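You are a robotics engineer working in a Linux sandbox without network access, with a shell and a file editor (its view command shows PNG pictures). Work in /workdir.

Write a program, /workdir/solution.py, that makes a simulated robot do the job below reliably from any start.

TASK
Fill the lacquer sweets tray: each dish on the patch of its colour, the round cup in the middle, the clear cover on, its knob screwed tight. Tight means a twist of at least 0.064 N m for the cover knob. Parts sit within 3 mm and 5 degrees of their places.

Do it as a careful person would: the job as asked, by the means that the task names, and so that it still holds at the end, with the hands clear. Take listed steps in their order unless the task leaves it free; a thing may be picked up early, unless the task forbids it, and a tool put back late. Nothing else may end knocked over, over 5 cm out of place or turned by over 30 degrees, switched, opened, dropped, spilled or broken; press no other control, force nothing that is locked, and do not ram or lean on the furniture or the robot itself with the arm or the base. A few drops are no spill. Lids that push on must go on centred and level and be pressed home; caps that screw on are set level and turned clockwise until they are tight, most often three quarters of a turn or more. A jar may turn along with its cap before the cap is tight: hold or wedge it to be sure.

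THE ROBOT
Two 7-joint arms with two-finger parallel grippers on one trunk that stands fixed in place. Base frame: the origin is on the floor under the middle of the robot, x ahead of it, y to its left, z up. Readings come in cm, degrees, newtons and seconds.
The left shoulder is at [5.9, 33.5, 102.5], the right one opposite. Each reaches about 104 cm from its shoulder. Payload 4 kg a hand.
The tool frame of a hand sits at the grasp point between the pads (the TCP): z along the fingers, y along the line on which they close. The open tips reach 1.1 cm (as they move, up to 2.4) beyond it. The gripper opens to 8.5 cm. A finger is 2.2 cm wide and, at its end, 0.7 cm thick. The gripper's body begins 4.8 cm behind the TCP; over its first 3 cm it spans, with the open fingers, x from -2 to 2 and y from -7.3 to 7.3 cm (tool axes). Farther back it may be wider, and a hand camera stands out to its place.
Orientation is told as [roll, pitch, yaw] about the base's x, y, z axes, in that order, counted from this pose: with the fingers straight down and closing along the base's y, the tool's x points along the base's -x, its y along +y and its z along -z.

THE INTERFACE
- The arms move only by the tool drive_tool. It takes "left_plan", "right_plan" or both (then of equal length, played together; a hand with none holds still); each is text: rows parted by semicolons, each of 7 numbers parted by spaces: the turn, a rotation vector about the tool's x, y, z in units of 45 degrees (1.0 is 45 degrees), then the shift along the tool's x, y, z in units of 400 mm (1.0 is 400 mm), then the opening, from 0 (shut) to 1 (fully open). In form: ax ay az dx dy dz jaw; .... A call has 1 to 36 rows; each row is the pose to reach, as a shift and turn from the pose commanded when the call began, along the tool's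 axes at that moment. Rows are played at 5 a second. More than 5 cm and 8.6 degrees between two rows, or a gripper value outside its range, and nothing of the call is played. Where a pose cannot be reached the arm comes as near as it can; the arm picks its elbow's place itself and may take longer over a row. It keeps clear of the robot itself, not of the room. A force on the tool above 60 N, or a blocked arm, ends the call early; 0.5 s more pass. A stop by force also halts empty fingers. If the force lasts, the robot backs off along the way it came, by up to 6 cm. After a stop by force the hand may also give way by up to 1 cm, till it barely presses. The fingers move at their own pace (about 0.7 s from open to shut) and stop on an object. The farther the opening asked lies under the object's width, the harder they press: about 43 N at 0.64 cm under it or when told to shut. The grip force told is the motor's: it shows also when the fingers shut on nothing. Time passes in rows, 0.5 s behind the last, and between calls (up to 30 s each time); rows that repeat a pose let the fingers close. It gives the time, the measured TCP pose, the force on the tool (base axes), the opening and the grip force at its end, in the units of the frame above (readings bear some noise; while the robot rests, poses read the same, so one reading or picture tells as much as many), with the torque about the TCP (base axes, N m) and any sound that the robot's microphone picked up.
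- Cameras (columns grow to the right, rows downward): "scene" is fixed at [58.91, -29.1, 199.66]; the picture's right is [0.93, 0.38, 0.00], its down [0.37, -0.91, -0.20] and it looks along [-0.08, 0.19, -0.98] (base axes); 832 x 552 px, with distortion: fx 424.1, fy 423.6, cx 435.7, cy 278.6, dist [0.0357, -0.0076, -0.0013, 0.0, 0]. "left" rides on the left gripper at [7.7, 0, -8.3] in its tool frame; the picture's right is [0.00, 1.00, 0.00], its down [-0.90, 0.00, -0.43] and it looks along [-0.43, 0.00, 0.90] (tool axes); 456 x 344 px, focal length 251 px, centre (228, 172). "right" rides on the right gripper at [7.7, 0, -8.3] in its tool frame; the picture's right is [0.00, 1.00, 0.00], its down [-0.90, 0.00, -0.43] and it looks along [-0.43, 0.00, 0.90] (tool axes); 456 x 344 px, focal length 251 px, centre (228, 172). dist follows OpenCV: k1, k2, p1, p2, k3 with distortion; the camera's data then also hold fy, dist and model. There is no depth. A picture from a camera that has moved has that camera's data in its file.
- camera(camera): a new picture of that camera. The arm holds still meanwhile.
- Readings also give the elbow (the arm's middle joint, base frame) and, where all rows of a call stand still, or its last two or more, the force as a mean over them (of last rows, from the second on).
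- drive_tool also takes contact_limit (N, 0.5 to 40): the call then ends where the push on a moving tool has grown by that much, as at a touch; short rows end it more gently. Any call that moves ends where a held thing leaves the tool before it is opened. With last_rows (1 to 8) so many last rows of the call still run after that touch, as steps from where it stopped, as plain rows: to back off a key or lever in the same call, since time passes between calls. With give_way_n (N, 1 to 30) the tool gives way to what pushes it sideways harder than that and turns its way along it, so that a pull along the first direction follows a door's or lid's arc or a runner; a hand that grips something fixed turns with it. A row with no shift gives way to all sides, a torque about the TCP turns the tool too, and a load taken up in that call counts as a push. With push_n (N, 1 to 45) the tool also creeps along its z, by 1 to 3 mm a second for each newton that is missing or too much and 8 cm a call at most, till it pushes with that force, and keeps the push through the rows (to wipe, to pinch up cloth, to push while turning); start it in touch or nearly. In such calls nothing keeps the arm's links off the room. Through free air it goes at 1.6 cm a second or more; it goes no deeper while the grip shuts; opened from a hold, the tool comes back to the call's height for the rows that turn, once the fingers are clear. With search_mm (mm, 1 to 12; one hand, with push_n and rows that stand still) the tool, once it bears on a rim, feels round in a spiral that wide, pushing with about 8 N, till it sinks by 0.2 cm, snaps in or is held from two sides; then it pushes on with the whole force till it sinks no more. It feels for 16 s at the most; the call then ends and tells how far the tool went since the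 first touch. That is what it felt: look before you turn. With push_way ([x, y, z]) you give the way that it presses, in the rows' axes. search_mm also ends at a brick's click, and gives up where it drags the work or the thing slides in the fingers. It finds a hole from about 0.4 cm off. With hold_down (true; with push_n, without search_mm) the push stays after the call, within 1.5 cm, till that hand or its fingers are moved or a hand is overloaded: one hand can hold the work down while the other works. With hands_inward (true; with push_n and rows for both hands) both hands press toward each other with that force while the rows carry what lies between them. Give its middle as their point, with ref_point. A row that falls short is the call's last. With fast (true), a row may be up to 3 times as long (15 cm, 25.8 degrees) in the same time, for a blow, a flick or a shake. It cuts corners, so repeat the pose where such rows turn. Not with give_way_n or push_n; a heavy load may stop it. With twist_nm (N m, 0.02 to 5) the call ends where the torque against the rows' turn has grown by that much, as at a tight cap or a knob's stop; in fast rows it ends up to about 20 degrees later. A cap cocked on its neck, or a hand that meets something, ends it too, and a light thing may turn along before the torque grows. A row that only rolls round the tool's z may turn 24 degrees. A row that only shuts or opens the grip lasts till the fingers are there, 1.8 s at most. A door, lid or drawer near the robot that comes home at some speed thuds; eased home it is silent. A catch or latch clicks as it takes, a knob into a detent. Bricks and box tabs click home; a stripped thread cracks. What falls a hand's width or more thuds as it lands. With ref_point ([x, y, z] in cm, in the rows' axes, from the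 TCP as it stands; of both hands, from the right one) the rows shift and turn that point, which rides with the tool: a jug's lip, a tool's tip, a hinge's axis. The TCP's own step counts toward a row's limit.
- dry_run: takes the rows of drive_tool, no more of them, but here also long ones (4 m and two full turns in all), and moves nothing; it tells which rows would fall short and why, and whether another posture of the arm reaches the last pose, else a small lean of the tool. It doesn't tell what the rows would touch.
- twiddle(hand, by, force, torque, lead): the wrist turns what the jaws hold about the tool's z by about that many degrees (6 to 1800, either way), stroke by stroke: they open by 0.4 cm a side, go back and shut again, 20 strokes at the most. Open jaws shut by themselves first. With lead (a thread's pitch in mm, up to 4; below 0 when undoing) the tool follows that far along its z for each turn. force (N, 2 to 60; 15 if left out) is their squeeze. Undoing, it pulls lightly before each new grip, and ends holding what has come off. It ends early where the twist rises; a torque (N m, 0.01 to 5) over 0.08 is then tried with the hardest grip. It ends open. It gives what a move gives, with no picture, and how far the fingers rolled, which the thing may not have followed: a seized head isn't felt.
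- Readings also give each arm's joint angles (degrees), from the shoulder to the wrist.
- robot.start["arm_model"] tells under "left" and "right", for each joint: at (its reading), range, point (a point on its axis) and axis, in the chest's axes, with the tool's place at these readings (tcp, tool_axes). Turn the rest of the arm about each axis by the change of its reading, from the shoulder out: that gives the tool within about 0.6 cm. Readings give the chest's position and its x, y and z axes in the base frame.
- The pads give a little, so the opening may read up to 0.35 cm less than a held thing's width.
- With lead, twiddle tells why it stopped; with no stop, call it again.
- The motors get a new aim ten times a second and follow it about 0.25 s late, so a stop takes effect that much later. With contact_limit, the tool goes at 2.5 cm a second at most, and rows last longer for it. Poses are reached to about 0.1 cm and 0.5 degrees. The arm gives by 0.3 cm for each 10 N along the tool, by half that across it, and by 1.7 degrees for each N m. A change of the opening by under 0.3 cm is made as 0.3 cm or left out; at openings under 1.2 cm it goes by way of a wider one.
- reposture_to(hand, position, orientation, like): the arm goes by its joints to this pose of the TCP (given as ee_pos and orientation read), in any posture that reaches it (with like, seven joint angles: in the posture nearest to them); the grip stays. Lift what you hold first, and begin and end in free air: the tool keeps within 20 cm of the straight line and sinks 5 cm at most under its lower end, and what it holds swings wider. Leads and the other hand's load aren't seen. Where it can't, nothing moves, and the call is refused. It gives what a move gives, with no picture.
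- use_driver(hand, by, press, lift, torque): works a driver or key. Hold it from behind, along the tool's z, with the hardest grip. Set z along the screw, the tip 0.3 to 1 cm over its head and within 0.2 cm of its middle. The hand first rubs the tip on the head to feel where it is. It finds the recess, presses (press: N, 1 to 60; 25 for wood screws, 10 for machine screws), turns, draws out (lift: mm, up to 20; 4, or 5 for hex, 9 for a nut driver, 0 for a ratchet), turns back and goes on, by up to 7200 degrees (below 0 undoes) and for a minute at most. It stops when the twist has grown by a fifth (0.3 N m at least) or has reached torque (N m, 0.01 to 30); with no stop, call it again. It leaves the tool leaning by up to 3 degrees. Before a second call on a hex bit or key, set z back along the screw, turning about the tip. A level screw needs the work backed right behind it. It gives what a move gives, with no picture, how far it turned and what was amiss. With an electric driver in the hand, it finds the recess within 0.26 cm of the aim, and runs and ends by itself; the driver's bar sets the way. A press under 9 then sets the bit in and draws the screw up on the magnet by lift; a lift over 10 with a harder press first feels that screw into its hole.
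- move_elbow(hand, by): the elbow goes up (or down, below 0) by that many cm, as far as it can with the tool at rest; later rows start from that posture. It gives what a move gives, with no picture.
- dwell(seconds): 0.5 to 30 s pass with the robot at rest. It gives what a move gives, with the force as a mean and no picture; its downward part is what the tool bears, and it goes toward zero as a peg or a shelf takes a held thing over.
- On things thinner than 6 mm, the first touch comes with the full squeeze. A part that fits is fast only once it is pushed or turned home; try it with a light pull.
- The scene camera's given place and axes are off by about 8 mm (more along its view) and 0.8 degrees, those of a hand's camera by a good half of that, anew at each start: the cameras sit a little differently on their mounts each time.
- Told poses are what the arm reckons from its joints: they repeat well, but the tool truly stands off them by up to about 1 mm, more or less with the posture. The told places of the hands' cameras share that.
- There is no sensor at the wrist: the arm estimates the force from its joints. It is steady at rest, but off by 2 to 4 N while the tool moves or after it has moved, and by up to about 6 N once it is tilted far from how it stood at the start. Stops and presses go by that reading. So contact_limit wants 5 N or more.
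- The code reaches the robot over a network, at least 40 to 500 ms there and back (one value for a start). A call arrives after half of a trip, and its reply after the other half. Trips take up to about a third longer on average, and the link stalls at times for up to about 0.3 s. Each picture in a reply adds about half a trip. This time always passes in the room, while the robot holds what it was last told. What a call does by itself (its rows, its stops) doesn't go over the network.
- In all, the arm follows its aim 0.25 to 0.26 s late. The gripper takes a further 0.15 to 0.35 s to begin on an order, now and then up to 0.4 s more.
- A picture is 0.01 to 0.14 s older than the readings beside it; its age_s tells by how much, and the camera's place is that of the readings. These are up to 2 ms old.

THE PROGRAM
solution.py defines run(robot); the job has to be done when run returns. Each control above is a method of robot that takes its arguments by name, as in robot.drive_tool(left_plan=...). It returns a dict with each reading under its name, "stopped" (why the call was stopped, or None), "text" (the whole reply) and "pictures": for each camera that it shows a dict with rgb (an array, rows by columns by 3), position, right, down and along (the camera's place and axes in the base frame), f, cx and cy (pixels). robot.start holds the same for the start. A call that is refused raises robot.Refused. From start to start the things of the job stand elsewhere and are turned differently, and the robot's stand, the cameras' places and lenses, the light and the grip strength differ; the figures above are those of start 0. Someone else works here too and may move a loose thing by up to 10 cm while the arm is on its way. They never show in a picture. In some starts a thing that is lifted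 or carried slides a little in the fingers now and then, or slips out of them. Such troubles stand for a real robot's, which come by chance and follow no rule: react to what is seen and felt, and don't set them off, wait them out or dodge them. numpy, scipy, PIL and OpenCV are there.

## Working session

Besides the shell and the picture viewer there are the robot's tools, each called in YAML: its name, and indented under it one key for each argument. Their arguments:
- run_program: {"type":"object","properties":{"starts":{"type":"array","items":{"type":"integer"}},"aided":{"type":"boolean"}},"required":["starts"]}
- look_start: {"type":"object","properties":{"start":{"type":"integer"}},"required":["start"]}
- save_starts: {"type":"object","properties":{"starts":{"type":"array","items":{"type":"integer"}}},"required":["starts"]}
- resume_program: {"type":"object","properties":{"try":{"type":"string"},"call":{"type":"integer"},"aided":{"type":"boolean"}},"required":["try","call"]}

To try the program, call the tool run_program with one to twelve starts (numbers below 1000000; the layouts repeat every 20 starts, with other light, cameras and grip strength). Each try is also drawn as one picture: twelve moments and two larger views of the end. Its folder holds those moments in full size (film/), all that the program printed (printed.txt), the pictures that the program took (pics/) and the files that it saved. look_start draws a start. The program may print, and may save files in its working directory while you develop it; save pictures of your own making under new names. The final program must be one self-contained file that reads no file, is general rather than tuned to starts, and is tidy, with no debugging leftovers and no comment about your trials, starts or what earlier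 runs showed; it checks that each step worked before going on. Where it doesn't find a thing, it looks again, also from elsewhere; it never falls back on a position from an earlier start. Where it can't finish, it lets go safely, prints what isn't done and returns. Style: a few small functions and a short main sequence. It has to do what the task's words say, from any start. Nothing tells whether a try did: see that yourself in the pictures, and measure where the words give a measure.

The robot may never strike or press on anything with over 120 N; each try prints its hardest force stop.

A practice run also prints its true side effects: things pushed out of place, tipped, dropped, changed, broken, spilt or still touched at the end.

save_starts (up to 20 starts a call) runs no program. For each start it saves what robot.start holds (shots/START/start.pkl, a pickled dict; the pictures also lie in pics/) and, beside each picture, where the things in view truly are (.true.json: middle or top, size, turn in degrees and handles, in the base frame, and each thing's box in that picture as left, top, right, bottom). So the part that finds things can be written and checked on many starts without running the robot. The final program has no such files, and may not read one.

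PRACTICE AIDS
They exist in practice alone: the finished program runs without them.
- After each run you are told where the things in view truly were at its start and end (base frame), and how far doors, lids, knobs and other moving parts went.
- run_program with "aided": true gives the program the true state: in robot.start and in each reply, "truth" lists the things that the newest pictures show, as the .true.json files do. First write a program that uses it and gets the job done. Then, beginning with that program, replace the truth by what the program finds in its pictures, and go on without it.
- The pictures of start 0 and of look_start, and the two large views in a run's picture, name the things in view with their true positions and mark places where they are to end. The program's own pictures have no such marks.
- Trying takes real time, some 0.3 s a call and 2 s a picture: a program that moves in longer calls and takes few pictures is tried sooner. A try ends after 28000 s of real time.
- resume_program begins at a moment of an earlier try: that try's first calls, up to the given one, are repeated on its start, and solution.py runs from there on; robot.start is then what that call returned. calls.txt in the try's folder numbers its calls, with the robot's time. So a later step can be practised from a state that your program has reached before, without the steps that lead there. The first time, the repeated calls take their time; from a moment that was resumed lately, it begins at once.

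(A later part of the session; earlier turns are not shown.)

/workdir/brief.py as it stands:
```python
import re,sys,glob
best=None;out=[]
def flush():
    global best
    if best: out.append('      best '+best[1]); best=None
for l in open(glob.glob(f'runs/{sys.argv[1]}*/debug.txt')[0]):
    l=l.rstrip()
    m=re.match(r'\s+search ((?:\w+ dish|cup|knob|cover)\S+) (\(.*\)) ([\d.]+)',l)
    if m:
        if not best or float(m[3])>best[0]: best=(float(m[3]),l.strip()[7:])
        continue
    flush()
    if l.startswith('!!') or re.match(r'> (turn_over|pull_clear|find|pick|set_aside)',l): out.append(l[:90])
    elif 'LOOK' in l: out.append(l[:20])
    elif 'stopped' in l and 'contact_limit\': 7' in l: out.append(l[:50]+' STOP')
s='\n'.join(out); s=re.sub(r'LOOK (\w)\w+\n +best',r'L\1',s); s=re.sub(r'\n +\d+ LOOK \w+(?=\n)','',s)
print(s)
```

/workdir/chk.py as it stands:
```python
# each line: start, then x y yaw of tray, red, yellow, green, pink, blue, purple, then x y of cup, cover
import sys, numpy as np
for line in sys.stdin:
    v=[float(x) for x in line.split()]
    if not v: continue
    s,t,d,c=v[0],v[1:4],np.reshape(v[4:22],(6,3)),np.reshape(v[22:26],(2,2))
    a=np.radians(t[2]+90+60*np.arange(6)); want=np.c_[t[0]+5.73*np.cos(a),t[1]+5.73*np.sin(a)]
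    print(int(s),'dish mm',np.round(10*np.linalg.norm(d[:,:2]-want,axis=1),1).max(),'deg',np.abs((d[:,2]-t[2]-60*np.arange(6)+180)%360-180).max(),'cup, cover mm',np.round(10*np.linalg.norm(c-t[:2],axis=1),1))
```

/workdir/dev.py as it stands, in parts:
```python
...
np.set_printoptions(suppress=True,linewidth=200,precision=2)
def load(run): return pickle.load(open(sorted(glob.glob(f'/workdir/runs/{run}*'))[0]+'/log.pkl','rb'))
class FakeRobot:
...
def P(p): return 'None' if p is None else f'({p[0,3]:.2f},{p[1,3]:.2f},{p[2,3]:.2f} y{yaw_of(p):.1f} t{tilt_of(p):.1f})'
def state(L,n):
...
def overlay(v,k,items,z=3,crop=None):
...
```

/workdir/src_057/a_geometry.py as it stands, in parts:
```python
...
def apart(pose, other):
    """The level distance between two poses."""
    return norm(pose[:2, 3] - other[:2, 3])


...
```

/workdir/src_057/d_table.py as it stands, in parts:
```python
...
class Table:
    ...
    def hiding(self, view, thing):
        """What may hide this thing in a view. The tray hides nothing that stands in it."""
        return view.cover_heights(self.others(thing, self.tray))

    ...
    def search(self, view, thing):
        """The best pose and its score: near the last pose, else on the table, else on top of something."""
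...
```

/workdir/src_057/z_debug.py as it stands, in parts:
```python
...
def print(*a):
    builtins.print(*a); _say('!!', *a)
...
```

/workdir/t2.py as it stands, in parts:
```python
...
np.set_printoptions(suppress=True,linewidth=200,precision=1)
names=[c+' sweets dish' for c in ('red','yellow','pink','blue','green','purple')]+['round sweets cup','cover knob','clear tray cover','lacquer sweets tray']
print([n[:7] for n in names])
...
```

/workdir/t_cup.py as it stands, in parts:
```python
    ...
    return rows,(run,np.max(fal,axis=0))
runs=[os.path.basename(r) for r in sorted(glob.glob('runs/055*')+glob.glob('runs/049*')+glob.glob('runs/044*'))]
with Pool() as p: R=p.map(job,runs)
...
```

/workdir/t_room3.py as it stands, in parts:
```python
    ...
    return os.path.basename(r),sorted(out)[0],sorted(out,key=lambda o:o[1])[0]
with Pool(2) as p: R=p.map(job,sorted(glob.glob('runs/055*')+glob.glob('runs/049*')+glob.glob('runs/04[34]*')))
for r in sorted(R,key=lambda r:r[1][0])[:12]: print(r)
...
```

```bash
cd /workdir && python chk.py <<'E'
385 58.2 1.5 -88 63.9 1.7 -88 60.9 6.5 -29 55.2 6.4 31 52.5 1.3 92 55.6 -3.6 152 61.2 -3.4 -148 58.2 1.5 58.3 1.5
316 49.0 2.1 -91 54.6 2.0 -91 51.9 7.0 -30 46.3 7.1 29 43.4 2.2 89 46.1 -2.8 149 51.8 -2.8 -151 49.0 2.1 49.1 2.1
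366 62.9 13.0 88 57.3 13.1 88 59.9 8.1 148 65.6 8.0 -152 68.6 12.8 -92 65.9 17.8 -32 60.4 18.0 28 63.0 13.0 63.1 12.9
347 56.0 4.1 -1 56.2 9.8 -1 51.2 7.0 59 51.0 1.3 118 55.9 -1.6 179 60.9 1.1 -122 61.0 6.7 -61 56.0 4.0 56.2 4.1
322 50.6 -3.7 -86 56.3 -3.3 -86 53.1 1.4 -26 47.3 1.0 34 44.9 -4.1 94 48.1 -8.9 154 53.7 -8.5 -146 50.6 -3.8 50.6 -3.6
393 58.8 3.0 -91 64.5 2.8 -91 61.8 7.9 -32 56.1 8.0 28 53.2 3.2 89 55.9 -1.9 149 61.5 -2.0 -151 58.9 3.0 59.0 3.1
307 56.2 4.0 -1 56.4 9.7 -2 51.4 7.0 58 51.3 1.3 119 56.1 -1.7 179 61.1 1.1 -121 61.2 6.7 -61 56.2 4.0 56.4 4.0
339 52.5 14.0 -87 58.1 14.4 -86 55.1 19.1 -27 49.4 18.8 34 46.8 13.7 93 49.9 9.0 154 55.6 9.3 -146 52.6 14.0 52.6 14.1
349 48.4 -2.3 -85 54.0 -1.7 -85 50.8 2.9 -24 45.1 2.4 35 42.7 -2.8 95 46.1 -7.5 155 51.7 -6.8 -145 48.4 -2.2 48.4 -2.1
378 60.5 1.4 -85 66.2 1.9 -85 63.0 6.6 -25 57.2 6.0 35 54.9 0.9 95 58.2 -3.8 155 63.8 -3.3 -145 60.5 1.4 60.7 1.4
241 46.0 7.0 -89 51.7 7.0 -89 48.8 11.9 -30 43.1 11.9 31 40.3 6.9 91 43.2 2.0 151 49.0 2.1 -149 46.1 7.0 46.1 7.1
330 44.6 13.6 -88 50.4 13.8 -88 47.3 18.7 -27 41.5 18.4 33 39.0 13.3 93 42.1 8.5 152 47.7 8.7 -148 44.6 13.6 44.8 13.6
E
for s in 366 393 316; do echo $s; sed -n "$(grep -n '> tighten' runs/063_start$s/debug.txt | head -1 | cut -d: -f1),\$p" runs/063_start$s/debug.txt | grep "< stroke\|push_n" | cut -c1-200 | sed -e 's/ j \[[^]]*\]//' -e 's/stopped in.*/STOP/'; done; python brief.py 063_start339 | grep -B14 -A28 "did not get round" | cut -c1-120; grep "search cup" runs/063_start339/debug.txt | head -7
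```

```text
385 dish mm 1.0 deg 1.0 cup, cover mm [0. 1.]
316 dish mm 1.3 deg 1.0 cup, cover mm [0. 1.]
366 dish mm 2.0 deg 0.0 cup, cover mm [1.  2.2]
347 dish mm 1.8 deg 1.0 cup, cover mm [1. 2.]
322 dish mm 1.2 deg 0.0 cup, cover mm [1. 1.]
393 dish mm 1.6 deg 1.0 cup, cover mm [1.  2.2]
307 dish mm 1.4 deg 1.0 cup, cover mm [0. 2.]
339 dish mm 1.6 deg 1.0 cup, cover mm [1.  1.4]
349 dish mm 1.9 deg 1.0 cup, cover mm [1. 2.]
378 dish mm 1.2 deg 0.0 cup, cover mm [0. 2.]
241 dish mm 1.1 deg 1.0 cup, cover mm [1.  1.4]
330 dish mm 1.9 deg 1.0 cup, cover mm [0. 2.]
366
  357 t772.0 l n29 (62.79,13.02,91.63 y-1.9 t0.4) w18 jaw 2.99 23.6 F[-0.8, 1.3, 10.5] Tz -0.12 {'push_n': 10, 'twist_nm': 0.25}  
   < stroke 0.010000000000000009
  363 t791.7 l n29 (62.80,12.99,91.63 y-1.8 t0.2) w18 jaw 2.99 19.6 F[-1.3, 1.6, 9.7] Tz -0.07 {'push_n': 10, 'twist_nm': 0.25}  
   < stroke 0.0
  369 t807.5 l n29 (62.91,12.96,91.65 y169.8 t0.3) w189 jaw 2.99 19.0 F[0.5, 2.2, 0.3] Tz 0.14 {'push_n': 10, 'twist_nm': 0.25} STOP
  370 t809.8 l n8 (62.90,12.95,91.64 y161.5 t0.5) w181 jaw 2.99 19.0 F[-0.4, 1.4, 11.3] Tz 0.18 {'push_n': 10}  
   < stroke 0.009999999999999981
  376 t823.4 l n29 (62.80,12.83,91.72 y-121.5 t0.1) w258 jaw 2.99 19.2 F[0.9, 1.5, 0.6] Tz -0.02 {'push_n': 10, 'twist_nm': 0.25} STOP
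  377 t825.8 l n8 (62.80,12.84,91.71 y-129.7 t0.1) w250 jaw 2.99 19.4 F[-2.4, 0.5, 9.0] Tz 0.02 {'push_n': 10}  
   < stroke 0.02
  383 t839.0 l n29 (62.82,12.85,91.68 y173.3 t0.3) w193 jaw 2.99 18.8 F[0.4, 0.8, 1.3] Tz -0.03 {'push_n': 10, 'twist_nm': 0.25} STOP
  384 t841.3 l n8 (62.85,12.86,91.59 y165.6 t0.4) w185 jaw 2.97 22.7 F[-0.7, 1.6, 10.2] Tz 0.09 {'push_n': 10}  
   < stroke 0.13
  390 t851.3 l n5 (62.99,12.86,91.70 y-52.1 t0.3) w328 jaw 2.88 18.3 F[0.7, 1.1, 0.0] Tz -0.08 {'push_n': 10, 'twist_nm': 0.25} STOP
  391 t853.6 l n8 (63.06,12.87,91.68 y-59.5 t0.7) w320 jaw 2.93 23.5 F[-0.2, -0.4, 8.9] Tz 0.28 {'push_n': 10}  
   < stroke 0.34
393
  282 t619.4 l n29 (58.63,3.02,91.62 y13.6 t0.2) w44 jaw 2.92 25.9 F[-2.0, 3.5, 8.5] Tz 0.0 {'push_n': 10, 'twist_nm': 0.25}  
   < stroke 0.0
  288 t641.4 l n29 (58.67,3.05,91.59 y13.6 t0.1) w44 jaw 2.92 25.2 F[-1.2, 2.4, 10.0] Tz 0.04 {'push_n': 10, 'twist_nm': 0.25}  
   < stroke 0.010000000000000002
  294 t667.1 l n29 (58.95,3.10,91.54 y13.7 t0.3) w44 jaw 2.92 25.3 F[-2.0, 3.1, 10.1] Tz 0.03 {'push_n': 10, 'twist_nm': 0.25}  
   < stroke 0.019999999999999997
  300 t689.1 l n29 (59.04,3.10,91.67 y13.6 t0.1) w43 jaw 2.92 25.3 F[-4.0, 2.4, 11.1] Tz 0.08 {'push_n': 10, 'twist_nm': 0.25}  
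   < stroke 0.05
  306 t703.0 l n29 (58.90,3.19,91.67 y-63.4 t0.6) w326 jaw 2.95 25.4 F[-1.5, 1.2, -0.3] Tz 0.03 {'push_n': 10, 'twist_nm': 0.25} STOP
  307 t705.4 l n8 (58.94,3.17,91.54 y-70.7 t0.9) w319 jaw 2.95 25.8 F[-3.3, 0.9, 7.7] Tz 0.51 {'push_n': 10}  
   < stroke 0.35
  313 t713.4 l n5 (58.98,3.06,91.69 y-79.1 t0.3) w311 jaw 2.95 20.7 F[-0.4, 0.5, 0.2] Tz 0.0 {'push_n': 10, 'twist_nm': 0.25} STOP
  314 t716.3 l n8 (58.98,3.01,91.55 y-86.7 t0.3) w303 jaw 2.92 24.4 F[-2.7, 0.5, 9.0] Tz 0.22 {'push_n': 10}  
   < stroke 0.14
316
  279 t550.3 l n29 (49.00,2.09,91.67 y176.0 t0.2) w212 jaw 2.95 21.5 F[1.0, 1.0, 1.4] Tz -0.01 {'push_n': 10, 'twist_nm': 0.25} STOP
  280 t552.5 l n8 (49.01,2.08,91.66 y168.1 t0.3) w204 jaw 2.95 21.5 F[-2.7, 1.6, 10.8] Tz 0.05 {'push_n': 10}  
   < stroke 0.0
  286 t570.4 l n29 (49.06,2.13,91.67 y-12.2 t0.2) w24 jaw 2.95 21.3 F[-1.0, 0.9, 10.4] Tz 0.02 {'push_n': 10, 'twist_nm': 0.25}  
   < stroke 0.02
  292 t584.0 l n29 (48.99,1.99,91.78 y-126.5 t0.2) w270 jaw 2.95 22.5 F[1.2, -0.5, 0.8] Tz 0.07 {'push_n': 10, 'twist_nm': 0.25} STOP
  293 t586.2 l n8 (48.98,2.00,91.77 y-134.1 t0.2) w262 jaw 2.95 22.2 F[-2.9, 1.9, 9.3] Tz 0.08 {'push_n': 10}  
   < stroke 0.009999999999999995
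  299 t604.5 l n29 (49.05,2.10,91.60 y-14.0 t0.4) w22 jaw 2.95 25.7 F[-3.0, 2.0, 10.5] Tz 0.12 {'push_n': 10, 'twist_nm': 0.25}  
   < stroke 0.009999999999999995
  305 t622.7 l n29 (49.09,2.11,91.69 y108.7 t0.1) w145 jaw 2.95 22.3 F[0.0, 0.0, -0.2] Tz 0.2 {'push_n': 10, 'twist_nm': 0.25} STOP
  306 t624.9 l n8 (49.15,2.06,91.65 y101.3 t0.3) w137 jaw 2.99 22.5 F[-2.2, -0.5, 8.8] Tz 0.46 {'push_n': 10}  
   < stroke 0.29000000000000004
  312 t634.5 l n5 (49.15,2.03,91.66 y-80.2 t0.4) w316 jaw 2.95 21.1 F[0.6, -1.2, 0.3] Tz 0.04 {'push_n': 10, 'twist_nm': 0.25} STOP
  313 t636.7 l n8 (49.18,2.01,91.58 y-87.8 t0.8) w308 jaw 2.92 25.0 F[-1.2, -0.1, 9.5] Tz 0.24 {'push_n': 10}  
   < stroke 0.19
  64 Ll purple dish0 (55.35,9.14,82.80 y-56.8 t0.0) 0.98
> pick  left green dish
  82 Ll green dish0 (58.11,-4.25,82.00 y-8.9 t0.0) 0.98
> pick  left pink dish
  103 Ll pink dish0 (48.69,30.02,82.00 y95.6 t0.0) 1.00
> pick  left red dish
  124 Ll red dish0 (62.66,30.93,82.00 y99.1 t0.0) 1.00
> pick  left yellow dish
  145 Ll yellow dish0 (49.28,40.16,82.00 y152.3 t0.0) 0.98
> pick  left blue dish
  164 Ll blue dish0 (59.23,54.18,82.00 y-109.0 t0.0) 0.98
> pick  left blue dish
  183 Ll blue dish0 (49.85,9.04,82.80 y-116.3 t0.0) 0.93
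> pick  left cup
!! Trouble: the fingers did not get round the cup
> find  cup
  202 Ll cup0 (72.79,54.98,82.00 y0.0 t0.0) 0.24
  204 Ll cup0 (73.00,54.89,82.00 y0.0 t0.0) 0.27
  207 Ll cup0 (73.22,62.22,82.00 y0.0 t0.0) 0.17
  210 Ll cup0 (82.13,59.75,82.00 y0.0 t0.0) 0.23
  213 Ll cup0 (83.00,37.20,82.00 y0.0 t0.0) 0.37
  215 Ll cup0 (78.15,59.14,82.00 y0.0 t0.0) 0.00
  217 Ll cup0 (53.27,14.74,82.80 y0.0 t0.0) 0.17
  219 Ll cup0 (45.53,77.58,82.00 y0.0 t0.0) 0.08
  222 Ll cup0 (78.52,58.40,82.00 y0.0 t0.0) 0.31
  224 Ll cup0 (58.74,-13.94,82.00 y0.0 t0.0) 0.70
  227 Lr cup0 (58.84,-13.98,82.00 y0.0 t0.0) 0.93
> pick  right cup
  229 Lr cup0 (58.74,-13.92,82.00 y0.0 t0.0) 0.89
> pick  right knob
  249 Lr knob0 (44.47,-15.12,82.00 y0.0 t0.0) 0.95
  256 Lr cover0 (55.32,-31.52,82.00 y0.0 t0.0) 0.96
  267 Lr cover0 (55.38,-31.58,82.00 y0.0 t0.0) 0.86
> pick  right cover
  296 Lr cover0 (55.41,-31.55,82.00 y179.9 t0.0) 0.94
  320 Ll cover0 (52.38,14.00,82.80 y3.3 t0.0) 0.63
!! Done: the tray is filled and covered, and the knob bore a twist of 0.22 N m.
     search cup0 (83.86,20.27,82.00 y0.0 t0.0) 0.14
     search cup0 (40.14,12.37,82.00 y0.0 t0.0) 0.12
     search cup0 (78.15,59.14,82.00 y0.0 t0.0) 0.41
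     search cup0 (42.77,-39.20,82.00 y0.0 t0.0) 0.10
     search cup0 None 0.00
     search cup0 (55.61,-32.57,82.00 y0.0 t0.0) 0.07
     search cup0 (72.79,54.98,82.00 y0.0 t0.0) 0.24
```

```bash
cd /workdir && grep -oh "'[^']*\(sound\|heard\|crack\|thud\|click\)[^']*'" runs/0[456]*/debug.txt | sed 's/[0-9.]\+/N/g' | sort | uniq -c | sort -rn | head -5; cat > t_surv.py <<'E'
from dev import *
import os,time
from multiprocessing import Pool
cv2.setNumThreads(1)
def job(r):
    L=pickle.load(open(r+'/log.pkl','rb'))
    i0=[i for i,k in enumerate(L['looks']) if k['poses']['red dish'] is not None][0]
    s=int(r.split('start')[1]); tr=json.load(open(f'shots/{200+s%20}/pics/000_scene.true.json'))['things']
    truth={}
    for q in range(200+s%20,400,20):
        for f in glob.glob(f'shots/{q}/pics/*.true.json'):
            for x in json.load(open(f))['things']:
                if 'centre' in x: truth.setdefault(x['name'],x['centre'])
    name=lambda n:{'cup':'round sweets cup','cover':'clear tray cover','knob':'cover knob'}.get(n,n.replace(' ',' sweets '))
    t,_,_=state(L,L['looks'][i0]['n']); views=[state(L,k['n'])[1] for k in L['looks'][:i0]]
    for x in t.things[1:]: x.pose=None
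    out=[]; t0=time.process_time()
    for x in t.things[1:]:
        res=[t.search(v,x) for v in views]; c=truth[name(x.name)]
        d=[99 if p is None else norm(p[:2,3]-c[:2]) for p,_ in res]
        good=max([(s,e) for (p,s),e in zip(res,d) if e<2],default=(0,0)); bad=max([s for (p,s),e in zip(res,d) if e>=2],default=0)
        x.pose=max(res,key=itemgetter(1))[0]; out.append((x.name,*good,bad))
    return os.path.basename(r),len(views),time.process_time()-t0,out
with Pool(2) as p: R=p.map(job,sorted(glob.glob('runs/055*')+glob.glob('runs/049*')+glob.glob('runs/063*')+glob.glob('runs/044*')))
print('views',set(r[1] for r in R),'cpu',max(r[2] for r in R))
for j in range(9):
    a=np.array([r[3][j][1:] for r in R]); print(R[0][3][j][0],'true min',np.sort(a[:,0])[:3],'err max',a[:,1].max().round(2),'false max',np.sort(a[:,2])[-3:],'margin',np.sort(a[:,0]-a[:,2])[:2],R[(a[:,0]-a[:,2]).argmin()][0])
E
time python t_surv.py
```

```text
      1 'heard: thud'
Still running in the background as job /tmp/bash_jobs.1000/a7989bb0ee22 (pid 14090).
```

```bash
cat /tmp/bash_jobs.1000/a7989bb0ee22/stdout /tmp/bash_jobs.1000/a7989bb0ee22/stderr; cd /workdir; grep -l "heard" runs/0[456]*/debug.txt; grep -h "heard" runs/0[456]*/debug.txt | cut -c1-260
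```

```text
      1 'heard: thud'
views {16} cpu 29.780027813999936
red dish true min [0.98 0.99 1.  ] err max 0.52 false max [0.49 0.49 0.57] margin [0.43 0.51] 055_start219
yellow dish true min [0.63 0.78 0.79] err max 0.34 false max [0.61 0.61 0.62] margin [0.07 0.16] 055_start235
green dish true min [0.96 0.97 1.  ] err max 0.32 false max [0.47 0.63 0.69] margin [0.31 0.37] 055_start219
pink dish true min [1. 1. 1.] err max 0.41 false max [0.48 0.55 0.59] margin [0.41 0.45] 044_start102
blue dish true min [0.95 0.96 0.98] err max 0.42 false max [0.46 0.65 0.69] margin [0.31 0.34] 044_start102
purple dish true min [1. 1. 1.] err max 0.37 false max [0.63 0.89 0.94] margin [0.06 0.11] 055_start219
cup true min [0.78 0.83 0.84] err max 0.25 false max [0.54 0.58 0.6 ] margin [0.34 0.34] 063_start339
cover true min [0.9  0.94 0.94] err max 0.27 false max [0.25 0.25 0.25] margin [0.66 0.7 ] 055_start219
knob true min [0.91 0.94 0.96] err max 0.26 false max [0.46 0.49 0.5 ] margin [0.48 0.51] 055_start219

real	11m32.604s
user	22m32.685s
sys	0m2.046s
runs/055_start219/debug.txt
  418 t818.6 r n20 (55.16,-31.59,100.00 y-60.7 t0.2) w63 j [15, 27, 22, 80, -10, 74, 127] jaw 2.09 0.1 F[-2.2, 1.6, 0.4] Tz -0.01  stopped in row 9 (right hand): the held thing left the tool; the commanded pose is now the measured one ['heard: thud']
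```

```bash
cd /workdir && cat > t_surv2.py <<'E'
from dev import *
ims=[]
for r,name in (('055_start219','purple dish'),('055_start235','yellow dish'),('063_start339','purple dish')):
    L=load(r)
    i0=[i for i,k in enumerate(L['looks']) if k['poses']['red dish'] is not None][0]
    t,_,_=state(L,L['looks'][i0]['n']); x=[q for q in t.things if q.name==name][0]; true=x.pose
    for q in t.things[t.things.index(x):]: q.pose=None
    res=[]
    for k in L['looks'][:i0]:
        v=state(L,k['n'])[1]; p,s=t.search(v,x); res.append((s,k['n'],p,v,k))
    print(r,P(true)); 
    for s,n,p,v,k in res: print('   ',n,k['side'],P(p),round(s,2))
    for sel in (lambda p:apart(p,true)>=2, lambda p:apart(p,true)<2)[:2 if 'yellow' in name else 1]:
        s,n,p,v,k=max((q for q in res if q[2] is not None and sel(q[2])),key=itemgetter(0)); ims.append(overlay(v,k,[(x,p,t.hiding(v,x))],2))
cv2.imwrite('v/s.png',cv2.resize(np.vstack([np.hstack(ims[i:i+2]) for i in (0,2)]),None,fx=.8,fy=.8,interpolation=cv2.INTER_AREA))
E
rm -f v/s.png; python t_surv2.py | awk '$NF>0.45 || /start/'
```

```text
055_start219 (47.90,-5.72,82.00 y177.1 t0.0)
    2 right (47.90,-5.72,82.00 y177.1 t0.0) 1.0
    7 left (47.81,-5.57,82.00 y176.3 t0.0) 0.79
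    9 left (47.86,-5.63,82.00 y176.7 t0.0) 1.0
    15 left (47.91,-5.62,82.00 y177.4 t0.0) 0.98
    23 right (48.69,29.99,82.00 y96.1 t0.0) 0.94
    29 right (48.91,29.70,82.00 y94.9 t0.0) 0.57
    31 right (47.88,-5.63,82.00 y178.4 t0.0) 0.98
    34 right (48.00,-5.79,82.00 y176.3 t0.0) 0.81
055_start235 (61.50,44.44,82.00 y76.5 t0.0)
    19 left (61.50,44.44,82.00 y76.5 t0.0) 0.63
    32 right (77.48,-35.74,82.00 y-70.5 t0.0) 0.56
063_start339 None
    8 left (47.90,-5.59,82.00 y176.9 t0.0) 0.82
    10 left (47.92,-5.60,82.00 y177.3 t0.0) 1.0
    16 left (47.98,-5.60,82.00 y177.5 t0.0) 0.98
    26 right (47.78,-5.55,82.00 y177.1 t0.0) 0.65
    28 right (47.80,-5.59,82.00 y175.9 t0.0) 0.8
    32 right (47.86,-5.51,82.00 y177.4 t0.0) 1.0Traceback (most recent call last):
  File "/workdir/t_surv2.py", line 14, in <module>
    s,n,p,v,k=max((q for q in res if q[2] is not None and sel(q[2])),key=itemgetter(0)); ims.append(overlay(v,k,[(x,p,t.hiding(v,x))],2))
              ~~~^^^^^^^^^^^^^^^^^^^^^^^^^^^^^^^^^^^^^^^^^^^^^^^^^^^^^^^^^^^^^^^^^^^^^^
  File "/workdir/t_surv2.py", line 14, in <genexpr>
    s,n,p,v,k=max((q for q in res if q[2] is not None and sel(q[2])),key=itemgetter(0)); ims.append(overlay(v,k,[(x,p,t.hiding(v,x))],2))
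                                                          ~~~^^^^^^
  File "/workdir/t_surv2.py", line 13, in <lambda>
    for sel in (lambda p:apart(p,true)>=2, lambda p:apart(p,true)<2)[:2 if 'yellow' in name else 1]:
                         ~~~~~^^^^^^^^
  File "<string>", line 75, in apart
TypeError: 'NoneType' object is not subscriptable
```

View /workdir/v/s.png

```text
The path /workdir/v/s.png does not exist. Please provide a valid path.
```

```bash
cd /workdir; ls; cat build.sh; wc -l src/*.py; cat chk.py
```

```text
b1.py
b10.py
b11.py
b12.py
b13.py
b13x.py
b14.py
b15.py
b16.py
b17.py
b18.py
b2.py
b3.py
b4.py
b4x.py
b5.py
b6.py
b7.py
b7x.py
b8.py
b9.py
brief.py
build.sh
chk.py
clean.py
clean_k.py
clean_old.py
col.py
cov.pkl
dev.py
ex1.py
ex2.py
ex3.py
ex3b.py
ex4.py
hm.py
lib0.py
m2.py
m3.py
m4.py
m5.npy
m5b.npy
meas.py
mkresume.py
pics
rep.py
runs
sheet.py
shots
solution.py
src
src_014
src_019
src_028
src_038
src_043
src_045
src_049
src_050
src_057
start0
t1.py
t10.py
t11.py
t12.py
t13.py
t14.py
t15.py
t16.py
t17.py
t18.py
t19.py
t2.py
t20.py
t21.py
t22.py
t23.py
t24.py
t25.py
t26.py
t3.py
t4.py
t5.py
t6.py
t7.py
t8.py
t9.py
t_219.py
t_231.py
t_49.py
t_back.py
t_back2.py
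t_back3.py
t_back4.py
t_cal.py
t_cam.py
t_cam2.py
t_cov.py
t_cup.py
t_d.py
t_exp.py
t_false.py
t_g.py
t_in.py
t_knob.py
t_match.py
t_pink.py
t_pink2.py
t_rev.py
t_rev2.py
t_room.py
t_room2.py
t_room3.py
t_stats.py
t_surv.py
t_surv2.py
t_v.py
t_y.py
t_y2.py
tune.py
v
#!/bin/bash
cd /workdir; cat src/[a-y]_*.py > clean.py
if [ "$1" = clean ]; then cp clean.py solution.py; else cat clean.py src/z_debug.py > solution.py; fi
python -c "exec(open('solution.py').read())" && wc -l clean.py
  274 src/a_geometry.py
  161 src/b_vision.py
  124 src/c_hand.py
  112 src/d_table.py
  156 src/e_travel.py
  358 src/f_job.py
   88 src/z_debug.py
 1273 total
# each line: start, then x y yaw of tray, red, yellow, green, pink, blue, purple, then x y of cup, cover
import sys, numpy as np
for line in sys.stdin:
    v=[float(x) for x in line.split()]
    if not v: continue
    s,t,d,c=v[0],v[1:4],np.reshape(v[4:22],(6,3)),np.reshape(v[22:26],(2,2))
    a=np.radians(t[2]+90+60*np.arange(6)); want=np.c_[t[0]+5.73*np.cos(a),t[1]+5.73*np.sin(a)]
    print(int(s),'dish mm',np.round(10*np.linalg.norm(d[:,:2]-want,axis=1),1).max(),'deg',np.abs((d[:,2]-t[2]-60*np.arange(6)+180)%360-180).max(),'cup, cover mm',np.round(10*np.linalg.norm(c-t[:2],axis=1),1))
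```

```bash
cd /workdir; cat src/a_geometry.py src/b_vision.py
```

```text
"""Fill the lacquer sweets tray, put its cover on and screw the knob tight.

Each hand calibrates its camera on the tray. Parts are found by fitting their outlines to the hand
cameras' pictures: before each grip, in the hand, and again after they are set down.
Lengths are in cm and angles in degrees. A pose is a 4x4 matrix; a thing's origin is under its middle.
"""
import contextlib
import itertools
from collections import namedtuple
from operator import itemgetter

import cv2
import numpy as np
from numpy.linalg import inv, norm
from scipy import ndimage
from scipy.optimize import least_squares
from scipy.spatial import cKDTree
from scipy.spatial.transform import Rotation

TABLE = 82.0        # height of the table top
FLOOR = 0.8         # the tray's floor, and the ledge that bears the cover, over the table
BOSS = 5.27         # the brass disc that bears the knob, over the cover's foot
STUD = 6.0          # the tip of the threaded stud, over the cover's foot
MID = 5.73          # from the tray's middle to the middle of a dish
CORNERS = 1.8       # from the middle of a dish to the line between its outer corners
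SURE = .55          # the share of a thing's edges that must agree with a close view
PATCHES = ('red', 'yellow', 'green', 'pink', 'blue', 'purple')      # anticlockwise round the tray
COLOURS = {         # hue, its spread, and chroma, with the table taken as white
    'red': (1, 12, .55), 'yellow': (46, 9, .65), 'green': (127, 28, .30), 'pink': (336, 16, .35),
    'blue': (222, 18, .48), 'purple': (268, 20, .38), 'brass': (36, 12, .30), 'date': (13, 14, .18)}


class Trouble(Exception):
    """A step cannot be done."""


# ---------------------------------------------------------------- poses

DOWN = np.diag([-1., 1, -1, 1])     # the tool's axes with the fingers straight down


def frame(shift=(0, 0, 0), turn=(0, 0, 0)):
    pose = np.eye(4)
    pose[:3, :3] = cv2.Rodrigues(np.radians(np.array(turn, float)))[0]
    pose[:3, 3] = shift
    return pose


def upright(x, y, z, yaw=0.):
    return frame((x, y, z), (0, 0, yaw))


def apply(pose, points):
    return np.asarray(points) @ pose[:3, :3].T + pose[:3, 3]


def raised(pose, height):
    return upright(0, 0, height) @ pose


def turn_of(pose):
    return Rotation.from_matrix(pose[:3, :3]).as_rotvec(degrees=True)


def yaw_of(pose):
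    return np.degrees(np.arctan2(pose[1, 0] - pose[0, 1], pose[0, 0] + pose[1, 1]))


def tilt_of(pose):
    return np.degrees(np.arccos(np.clip(pose[2, 2], -1, 1)))


def apart(pose, other):
    """The level distance between two poses."""
    return norm(pose[:2, 3] - other[:2, 3])


def wrap(angle):
    return (angle + 180) % 360 - 180


def unit(vectors):
    return vectors / norm(vectors, axis=-1, keepdims=True)


# ---------------------------------------------------------------- shapes

# Points on an outline, with the colour on their left. An edge shows only while the wall under or
# over it faces the camera by a cosine between low and high.
Edges = namedtuple('Edges', 'at along colour low high')
RIM, FOOT, PAINTED = (-1, .05), (.25, 1), (-1, 1)


def arc(radius, start=0, end=360, count=48):
    angles = np.radians(np.linspace(start, end, count + 1))
    return radius * np.c_[np.cos(angles), np.sin(angles)]


def sector(inner, outer, gap, kept=np.s_[1:-1]):
    """The four sides of a sixth of a ring, set in by gap from the dividing lines; as a rule without the corners."""
    near, far = (30 - np.degrees(np.arcsin(gap / radius)) for radius in (inner, outer))
    back, front = arc(outer, -far, far, 22), arc(inner, near, -near, 8)
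    sides = [back, np.linspace(back[-1], front[0], 17), front, np.linspace(front[-1], back[0], 17)]
    return [side[kept] - (MID, 0) for side in sides]


def outline(lines, height, colour, facing, hole=False):
    lines = [line[::-1] if hole else line for line in lines]
    at = np.vstack([(line[1:] + line[:-1]) / 2 for line in lines])
    along = unit(np.vstack([np.diff(line, axis=0) for line in lines]))
    full = lambda value: np.full(len(at), value)
    return Edges(np.c_[at, full(height)], np.c_[along, full(0)], full(colour), *map(full, facing))


def join(*parts):
    return Edges(*map(np.concatenate, zip(*parts)))


def moved(edges, pose):
    return edges._replace(at=apply(pose, edges.at), along=edges.along @ pose[:3, :3].T)


def only(edges, chosen):
    return Edges(*(column[chosen] for column in edges))


def prism(points, low, high):
    return np.vstack([np.c_[points, np.full(len(points), z)] for z in np.linspace(low, high, int(high - low) + 2)])


# A way to lie: leaning about the x axis of a hinge (x, y, z, yaw), the top toward +y. The pads take the thing
# at the hinge, their tips at the height of grip, and turn it back.
Way = namedtuple('Way', 'lean hinge grip', defaults=[.9])
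STANDING = Way(0, (0, 0, 0, 0))


class Thing:
    """edges: what is fitted; key: the height of the edges searched for; body: points on its surface;
    width and grip: where the pads hold it, and their tips' height over its foot;
    seat: its place in the tray; rest: its pose in the tray, while it sits on its seat;
    falls: the other ways in which it can lie once it has been touched."""

    def __init__(self, name, edges, key, body, width=None, grip=None, seat=None, is_round=True):
        self.name, self.edges, self.key, self.body, self.opaque = name, edges, key, body, body
        self.width, self.grip, self.seat, self.is_round = width, grip, seat, is_round
        self.pose, self.rest, self.way, self.falls, self.touched = None, None, STANDING, [], False

    lean = property(lambda self: self.way.lean)
    radius = property(lambda self: norm(self.body[:, :2], axis=1).max())
    height = property(lambda self: self.body[:, 2].max())
    sure = property(lambda self: SURE if self.radius > 6 else SURE + .2)

    def lay(self, way):
        return self

    def seen_from(self, eye):
        return self.edges

    def credit(self, view, pose):
        return 1.


class Tippy(Thing):
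    """A thing that can fall over: a stack of level rings. Its outline is their silhouette, or its mouth if it
    stands upright and has one."""

    def __init__(self, name, colour, stack, falls, width, grip, seat=None, mouth=None):
        super().__init__(name, None, None, None, seat=seat)
        self.colour, self.stack, self.falls, self.standing, self.mouth = colour, stack, falls, (width, grip), mouth
        self.lay(STANDING)

    def lay(self, way):
        rings = apply(frame(turn=(-way.lean, 0, 0)) @ inv(upright(*way.hinge)), self.stack)
        self.way, self.rings = way, rings - (0, 0, rings[..., 2].min())
        self.body = self.opaque = self.rings.reshape(-1, 3)
        self.edges = self.seen_from(np.array([0, .01, 99]))
        self.key, self.is_round = self.edges.at[0, 2], np.ptp(norm(rings[0, :, :2], axis=1)) < .01
        self.width, self.grip = (np.ptp(self.body[:, 0]), way.grip) if way.lean else self.standing
        return self

    def seen_from(self, eye):
        if self.mouth and not self.lean:
            return self.mouth
        middle = self.body.mean(axis=0)
        way = unit(eye - middle)
        plane = frame(middle, unit(np.cross((0, 0, 1), way)) * np.degrees(np.arccos(way[2])))
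        local, mask = apply(inv(plane), self.rings), np.zeros((800, 800), np.uint8)
        spots = local[..., :2] / (1 - local[..., 2:] / norm(eye - middle)) * 50 + 400
        for pair in zip(spots, spots[1:]):
            cv2.fillConvexPoly(mask, cv2.convexHull(np.vstack(pair).round().astype(np.int32)), 1)
        contour = cv2.findContours(mask, cv2.RETR_EXTERNAL, cv2.CHAIN_APPROX_NONE)[0][0][::-7, 0]
        return moved(outline([(contour - 400) / 50], 0, self.colour, PAINTED), plane)

    def credit(self, view, pose):
        """The end that faces the camera must be hollow if it is the mouth, and plain if it is the foot."""
        if not (self.mouth and self.touched):
            return 1.
        foot, mouth = apply(pose, self.rings[[0, -1]])
        for end, other in ((foot, mouth), (mouth, foot)):
            if unit(view.eye[:3, 3] - end.mean(axis=0)) @ unit(end[0] - other[0]) > .15:
                return 1. if view.hollow(end) == (end is mouth) else .3
        return .85


class Knob(Tippy):
    def credit(self, view, pose):
        """Brass is duller than an orange fruit of the same size."""
        inside = apply(pose, (self.rings + self.body.mean(axis=0)) / 2)
        return 1. if np.median(sample(view.saturation, view.project(inside))) < .62 else .3


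def seat_of(colour):
    return upright(0, 0, FLOOR, 60 * PATCHES.index(colour)) @ upright(MID, 0, 0)


def make_dish(colour):
    outer, inner = sector(3.11, 8.55, .26), sector(3.40, 8.26, .55)
    mouth = join(outline(outer, 3., colour, RIM), outline(inner, 3., colour, RIM, hole=True))
    stack = prism(np.vstack(sector(3.11, 8.55, .26, np.s_[::2])), 0, 3.).reshape(5, -1, 3)
    on_side = [Way(90 * sign, (-.29, .9 * sign, 1.5, 30 * sign)) for sign in (1, -1)]
    on_back = [Way(90 * sign, (CORNERS, 0, 1.5, -90 * sign), .55) for sign in (1, -1)]
    falls = [*on_side, *on_back, on_side[0]._replace(lean=180)]
    return Tippy(colour + ' dish', colour, stack, falls, 5.64, 1.6, seat_of(colour), mouth)


def make_cup():
    mouth = join(outline([arc(2.88)], 4.4, 'white', RIM), outline([arc(2.57)], 4.4, 'date', FOOT),
                 outline([arc(2.57)], 4.4, 'white', (.1, 1), hole=True))
    stack = prism(arc(2.88, count=24)[1:], 0, 4.4).reshape(-1, 24, 3)
    falls = [Way(lean, (0, 0, 2.2, 0)) for lean in (90, -90, 180)]
    return Tippy('cup', 'china', stack, falls, 5.8, 3.25, upright(0, 0, FLOOR), mouth)


def make_knob():
    profile = (1.1, 0), (1.1, .2), (.6, .55), (.6, 1.), (1.49, 1.45), (1.49, 2.6), (1.1, 2.9), (0, 3.05)
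    stack = [np.c_[arc(radius, count=24)[1:], np.full(24, z)] for radius, z in profile]
    return Knob('knob', 'brass', stack, [Way(lean, (0, 0, 2., 0)) for lean in (73, 90, 180)], 2.95, .9)


def make_cover():
    outer, inner, disc = [arc(9.45, count=64)], [arc(9.09, count=64)], [arc(1.37)]
    edges = join(outline(outer, .55, 'brass', RIM), outline(outer, .1, 'brass', (.05, 1)),
                 outline(inner, .1, 'brass', (.05, 1), hole=True), outline(inner, .55, 'brass', RIM, hole=True),
                 outline([arc(9.41, count=96)], 3.7, 'glass', (-.35, .05)),
                 outline(disc, BOSS, 'brass', RIM), outline(disc, 4.81, 'brass', (.05, 1)))
    boss = prism(arc(1.4, count=12), 4.8, STUD)
    body = np.vstack([prism(arc(9.4), 0, 3.8), prism(arc(7, count=24), 4.7, 4.7), prism(arc(4, count=16), 5, 5), boss])
    cover = Thing('cover', edges, .3, body, 2.95, BOSS + 1.3, upright(0, 0, FLOOR))
    cover.opaque = boss[boss[:, 2] < BOSS + .2]
    return cover


def add_knob(cover, knob):
    """From now on the knob is the cover's handle."""
    on_stud = upright(0, 0, BOSS + .2)
    head = join(outline([arc(1.52)], 2.58, 'brass', RIM), outline([arc(1.48)], 1.45, 'brass', (.05, .35)))
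    cover.edges = join(only(cover.edges, cover.edges.at[:, 2] < 4), moved(head, on_stud))
    cover.opaque = apply(on_stud, knob.lay(STANDING).body)
    cover.body = np.vstack([cover.body, cover.opaque])


def tray_edges(dishes):
    """The tray's outline, its bare patches, and the rims of the dishes that are in it."""
    parts = [outline([arc(9.68, count=96)], .75, 'black', (-.4, .15)), outline([arc(9., count=96)], 1.93, 'black', (-1, -.6)),
             outline([arc(9.68, count=96)], .05, 'black', (.45, 1))]
    for colour, dish in zip(PATCHES, dishes):
        patch = outline(sector(3.96, 7.8, .77), .05, colour, PAINTED)
        parts.append(moved(patch, dish.seat) if dish.rest is None else moved(dish.edges, dish.rest))
    return join(*parts)


def make_tray(dishes):
    body = np.vstack([prism(arc(9.5), 0, 2.), prism(arc(6.5, count=24), 0, FLOOR), prism(arc(2.5, count=12), 0, FLOOR)])
    return Thing('tray', tray_edges(dishes), FLOOR, body, is_round=False)


# ---------------------------------------------------------------- seeing

FLAT = (9, 9, 0, 0, 0, 90)          # how freely a fit may shift and turn a thing that stands on a known level
HELD = (9, 9, 1.5, .3, .3, 90)      # ... one that may have slid between the pads
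LOOSE = (9, 9, 1.5, 15, 15, 90)     # ... and one that may lie anyhow


def tip_length(width):
    """How far the finger tips reach beyond the TCP at this opening."""
    return np.sqrt(5.71 ** 2 - (width / 2 - .49) ** 2) - 3.25


def finger_hulls(width):
    pad = [(1.1, 0, 0), (1.1, .8, 0), (1.1, 1.4, 2), (1.1, 0, 4), (1.1, 1.6, 4)]
    link = [(1.5, 1, 3.6), (1.5, 3, 4.6), (2, 4.5, 7.2), (2, -.5, 7), (1.5, 0, 4)]
    return [np.array([(front * x, side * (width / 2 + y), z - tip_length(width)) for x, y, z in part for front in (-1, 1)])
            for part in (pad, link) for side in (-1, 1)]


def sample(image, spots):
    spots = spots.astype(np.float32)
    return cv2.remap(image, spots[..., 0], spots[..., 1], cv2.INTER_LINEAR)


class View:
    """A picture from a hand's camera, white-balanced on the table."""

    def __init__(self, picture, hand):
        rgb = cv2.GaussianBlur(picture['rgb'].astype(np.float32), (0, 0), .6)
        bright = rgb.max(axis=2)
        pale = (rgb.min(axis=2) > .7 * bright) & (bright > .5 * np.percentile(bright, 95))
        self.rgb = rgb / (np.median(rgb[pale], axis=0) if pale.any() else np.float32(160))
        self.hue, self.saturation, self.value = cv2.split(cv2.cvtColor(self.rgb, cv2.COLOR_RGB2HSV))
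        self.chroma, self.burnt = self.saturation * self.value, np.clip((bright - 235) / 15, 0, 1)
        self.focal, self.centre = picture['f'], np.array([picture['cx'], picture['cy']]) - .5
        self.tool, self.eye, self.width, self.layers = hand.pose, hand.pose @ hand.camera, hand.width, {}

    def project(self, points):
        local = (points - self.eye[:3, 3]) @ self.eye[:3, :3]
        return local[..., :2] / np.maximum(local[..., 2:], .5) * self.focal + self.centre

    def likeness(self, colour):
        """How strongly each pixel shows a colour: about 1 on it, 0 off it. Overexposure pales it and shifts its hue."""
        if colour not in self.layers:
            if colour == 'black':
                layer = np.clip(1.5 - 1.6 * self.value - 2 * self.chroma, 0, 1)
            elif colour == 'glass':
                beside = cv2.dilate(cv2.blur(self.value, (3, 3)) + .01, np.ones((7, 7)))
                layer = np.clip(2 - 2 * self.value / beside - 4 * np.maximum(self.saturation - .12, 0), 0, 1.2)
            elif colour == 'white':
                layer = np.clip(self.value - 2 * self.chroma, 0, 1.5) ** 3
            elif colour == 'china':
                layer = np.clip(self.value - self.chroma, 0, 1.2) ** 8
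            else:
                hue, spread, chroma = COLOURS[colour]
                strength, spread = self.chroma / chroma * (1 + .8 * self.burnt), spread * (1 + 3 * self.burnt)
                layer = np.exp(-(wrap(self.hue - hue) / spread) ** 2) * np.clip(np.minimum(strength, 3.2 - 1.2 * strength), 0, 1.2)
            if colour == 'date':        # the cup's rim shades what lies under it
                layer = np.maximum(layer, np.clip(2 - 5 * self.value, 0, .6))
            self.layers[colour] = layer.astype(np.float32)
        return self.layers[colour]

    def hollow(self, ring):
        """Whether the inside of a ring differs in colour from its rim."""
        middle = ring.mean(axis=0)
        rim, *inside = colours = sample(self.rgb, self.project(middle + np.multiply.outer((.93, .7, .4), ring - middle)))
        shown = colours.any(axis=2).all(axis=0)
        return shown.any() and np.median((norm(inside - rim, axis=2) / (norm(rim, axis=1) + .05))[:, shown]) > .11

    def cover_heights(self, things):
        """For each pixel, the height under which the fingers or these things may hide what is there."""
        heights = np.zeros(self.value.shape, np.float32)
        hulls = sorted((apply(thing.pose, thing.opaque) for thing in things), key=lambda hull: hull[:, 2].max())
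        tops = [hull[:, 2].max() - .4 for hull in hulls] + [999] * 4
        for hull, top in zip(hulls + [apply(self.tool, hull) for hull in finger_hulls(self.width)], tops):
            cv2.fillConvexPoly(heights, cv2.convexHull(self.project(hull).round().astype(np.int32)), float(top))
        heights[[0, -1]] = heights[:, [0, -1]] = 999
        return cv2.dilate(heights, np.ones((7, 7)))


def shows(edges, view, heights):
    """Which of these edges (in the base frame) face the camera, and which of those are in plain sight."""
    facing = (np.cross(edges.along, (0, 0, 1)) * unit(view.eye[:3, 3] - edges.at)).sum(axis=1)
    facing = (facing >= edges.low) & (facing <= edges.high)
    column, row = np.clip(view.project(edges.at).round(), 0, np.array(heights.shape[::-1]) - 1).astype(int).T
    return facing, facing & (edges.at[:, 2] > heights[row, column])


def match(edges, view, reach):
    """Search reach pixels across each edge for its step in colour: the spots, their normals, and which were found."""
    spots = view.project(edges.at)
    normals = unit(view.project(edges.at + .01 * edges.along) - spots)[:, ::-1] * (-1, 1)
    steps = np.arange(-int(2 * reach) - 4, int(2 * reach) + 5) / 2
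    scan = spots[:, None] + normals[:, None] * steps[:, None]
    rgb, like = sample(view.rgb, scan), np.zeros(scan.shape[:2], np.float32)
    for colour in np.unique(edges.colour):
        like[edges.colour == colour] = sample(view.likeness(colour), scan[edges.colour == colour])
    slope = norm(rgb[:, 5:-1] - rgb[:, 1:-5], axis=2) + np.maximum(like[:, 1:-5] - like[:, 5:-1], 0)
    before, here, after = slope[:, :-2], slope[:, 1:-1], slope[:, 2:]
    inside, outside, steps = like[:, 1:-7], like[:, 7:-1], steps[4:-4]
    good = (here >= before) & (here > after) & (here > .04) & (inside > 1.25 * outside + .08)
    merit = good * np.sqrt(here * np.abs(inside - outside)) * np.exp(-(steps / reach) ** 2)
    best = np.arange(len(spots)), merit.argmax(axis=1)
    between = .25 * (before - after)[best] / np.minimum((before - 2 * here + after)[best], -1e-6)
    return spots + normals * (steps[best[1]] + np.clip(between, -.5, .5))[:, None], normals, good[best]


def fit(view, thing, start, heights, freedom=FLAT, reach=.5):
    """Fit a thing's edges to a view from a pose within reach cm: the pose, and the share of edges that agree."""
    freedom = np.array(freedom, float) * (1, 1, 1, 1, 1, not thing.is_round)
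    free, change = np.flatnonzero(freedom), np.zeros(6)
    posed = lambda change: start @ frame(change[:3], change[3:])
    pixels = view.focal / norm(start[:3, 3] - view.eye[:3, 3])
    for radius in np.geomspace(max(reach * pixels, 2.), 2., 7):
        edges = thing.seen_from(apply(inv(posed(change)), view.eye[:3, 3]))
        facing, seen = shows(moved(edges, posed(change)), view, heights)
        if seen.sum() < max(15, .25 * facing.sum()):
            return start, 0.
        edges = only(edges, seen)
        spots, normals, found = match(moved(edges, posed(change)), view, radius)
        misses = lambda change: ((view.project(apply(posed(change), edges.at)) - spots) * normals).sum(axis=1)
        slopes = np.array([misses(change + .01 * np.eye(6)[k]) - misses(change) for k in free]).T / .01
        for _ in range(3):
            weighted = slopes.T * found / (1 + (misses(change) / (.25 * radius)) ** 2)
            stiffness = 2. / freedom[free] ** 2
            change[free] -= np.linalg.solve(weighted @ slopes + np.diag(stiffness), weighted @ misses(change) + stiffness * change[free])
    glare = sample(view.burnt, spots + np.multiply.outer((3, -2), normals))     # it shifts an edge, and hides a pale one
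    agree = found & (np.abs(misses(change)) < max(.9, .07 * pixels) + .5 * glare.max(axis=0))
    washed_out = np.isin(edges.colour, ('glass', 'white')) & (glare[0] > .5)
    groups = [agree[(edges.colour == colour) & ~washed_out] for colour in np.unique(edges.colour)]
    shares = [max(group.mean(), .03) for group in groups if len(group) >= 8] or [.03]
    in_sight = min(1, seen.sum() / facing.sum() + .4)
    return posed(change), np.exp(np.mean(np.log(shares))) * in_sight * thing.credit(view, posed(change))


def guesses(view, thing, level, count=4, cell=.2):
    """The likeliest poses of a thing standing on a level: its outline matched against the view seen from above."""
    middle = view.eye[:3, 3] + view.eye[:3, 2] * (level - view.eye[2, 3]) / view.eye[2, 2]
    span = np.arange(-1, 1, cell / (view.eye[2, 3] - level)) * (view.eye[2, 3] - level)
    grid = np.stack(np.meshgrid(middle[0] + span, middle[1] + span, [level + thing.key], indexing='ij'), -1)[:, :, 0]
    edges = only(thing.edges, np.abs(thing.edges.at[:, 2] - thing.key) < .3)
    layers = {colour: cv2.GaussianBlur(sample(view.likeness(colour), view.project(grid)), (0, 0), .7) for colour in set(edges.colour)}
    half, peaks = int(thing.radius / cell) + 6, []
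    nearness = 1 if thing.pose is None else .3 + 1 / (1 + (norm(grid[..., :2] - thing.pose[:2, 3], axis=2) / 12) ** 2)
    for yaw in np.arange(0, 360, 360 if thing.is_round else 8):
        turned, response = moved(edges, upright(0, 0, 0, yaw)), 0
        for colour, layer in layers.items():
            part, kernel = only(turned, turned.colour == colour), np.zeros((2 * half + 1,) * 2, np.float32)
            for offset, weight in ((.12, 1), (-.3, -1)):
                spots = (part.at + offset * np.cross((0, 0, 1), part.along))[:, :2] / cell + half
                np.add.at(kernel, tuple(spots.round().astype(int).T), weight)
            response = response + nearness * cv2.filter2D(layer, -1, kernel, borderType=cv2.BORDER_CONSTANT)
        tops = np.argwhere((response == cv2.dilate(response, np.ones((9, 9)))) & (response > max(.5 * response.max(), 3)))
        peaks += [(response[i, j], *grid[i, j, :2], yaw) for i, j in tops]
    chosen = []
    for _, x, y, yaw in sorted(peaks, reverse=True)[:200]:
        if all(np.hypot(x - a, y - b) > .8 or abs(wrap(yaw - c)) > 20 for a, b, c in chosen):
            chosen.append((x, y, yaw))
    return [upright(x, y, level, yaw) for x, y, yaw in chosen[:count]]
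```

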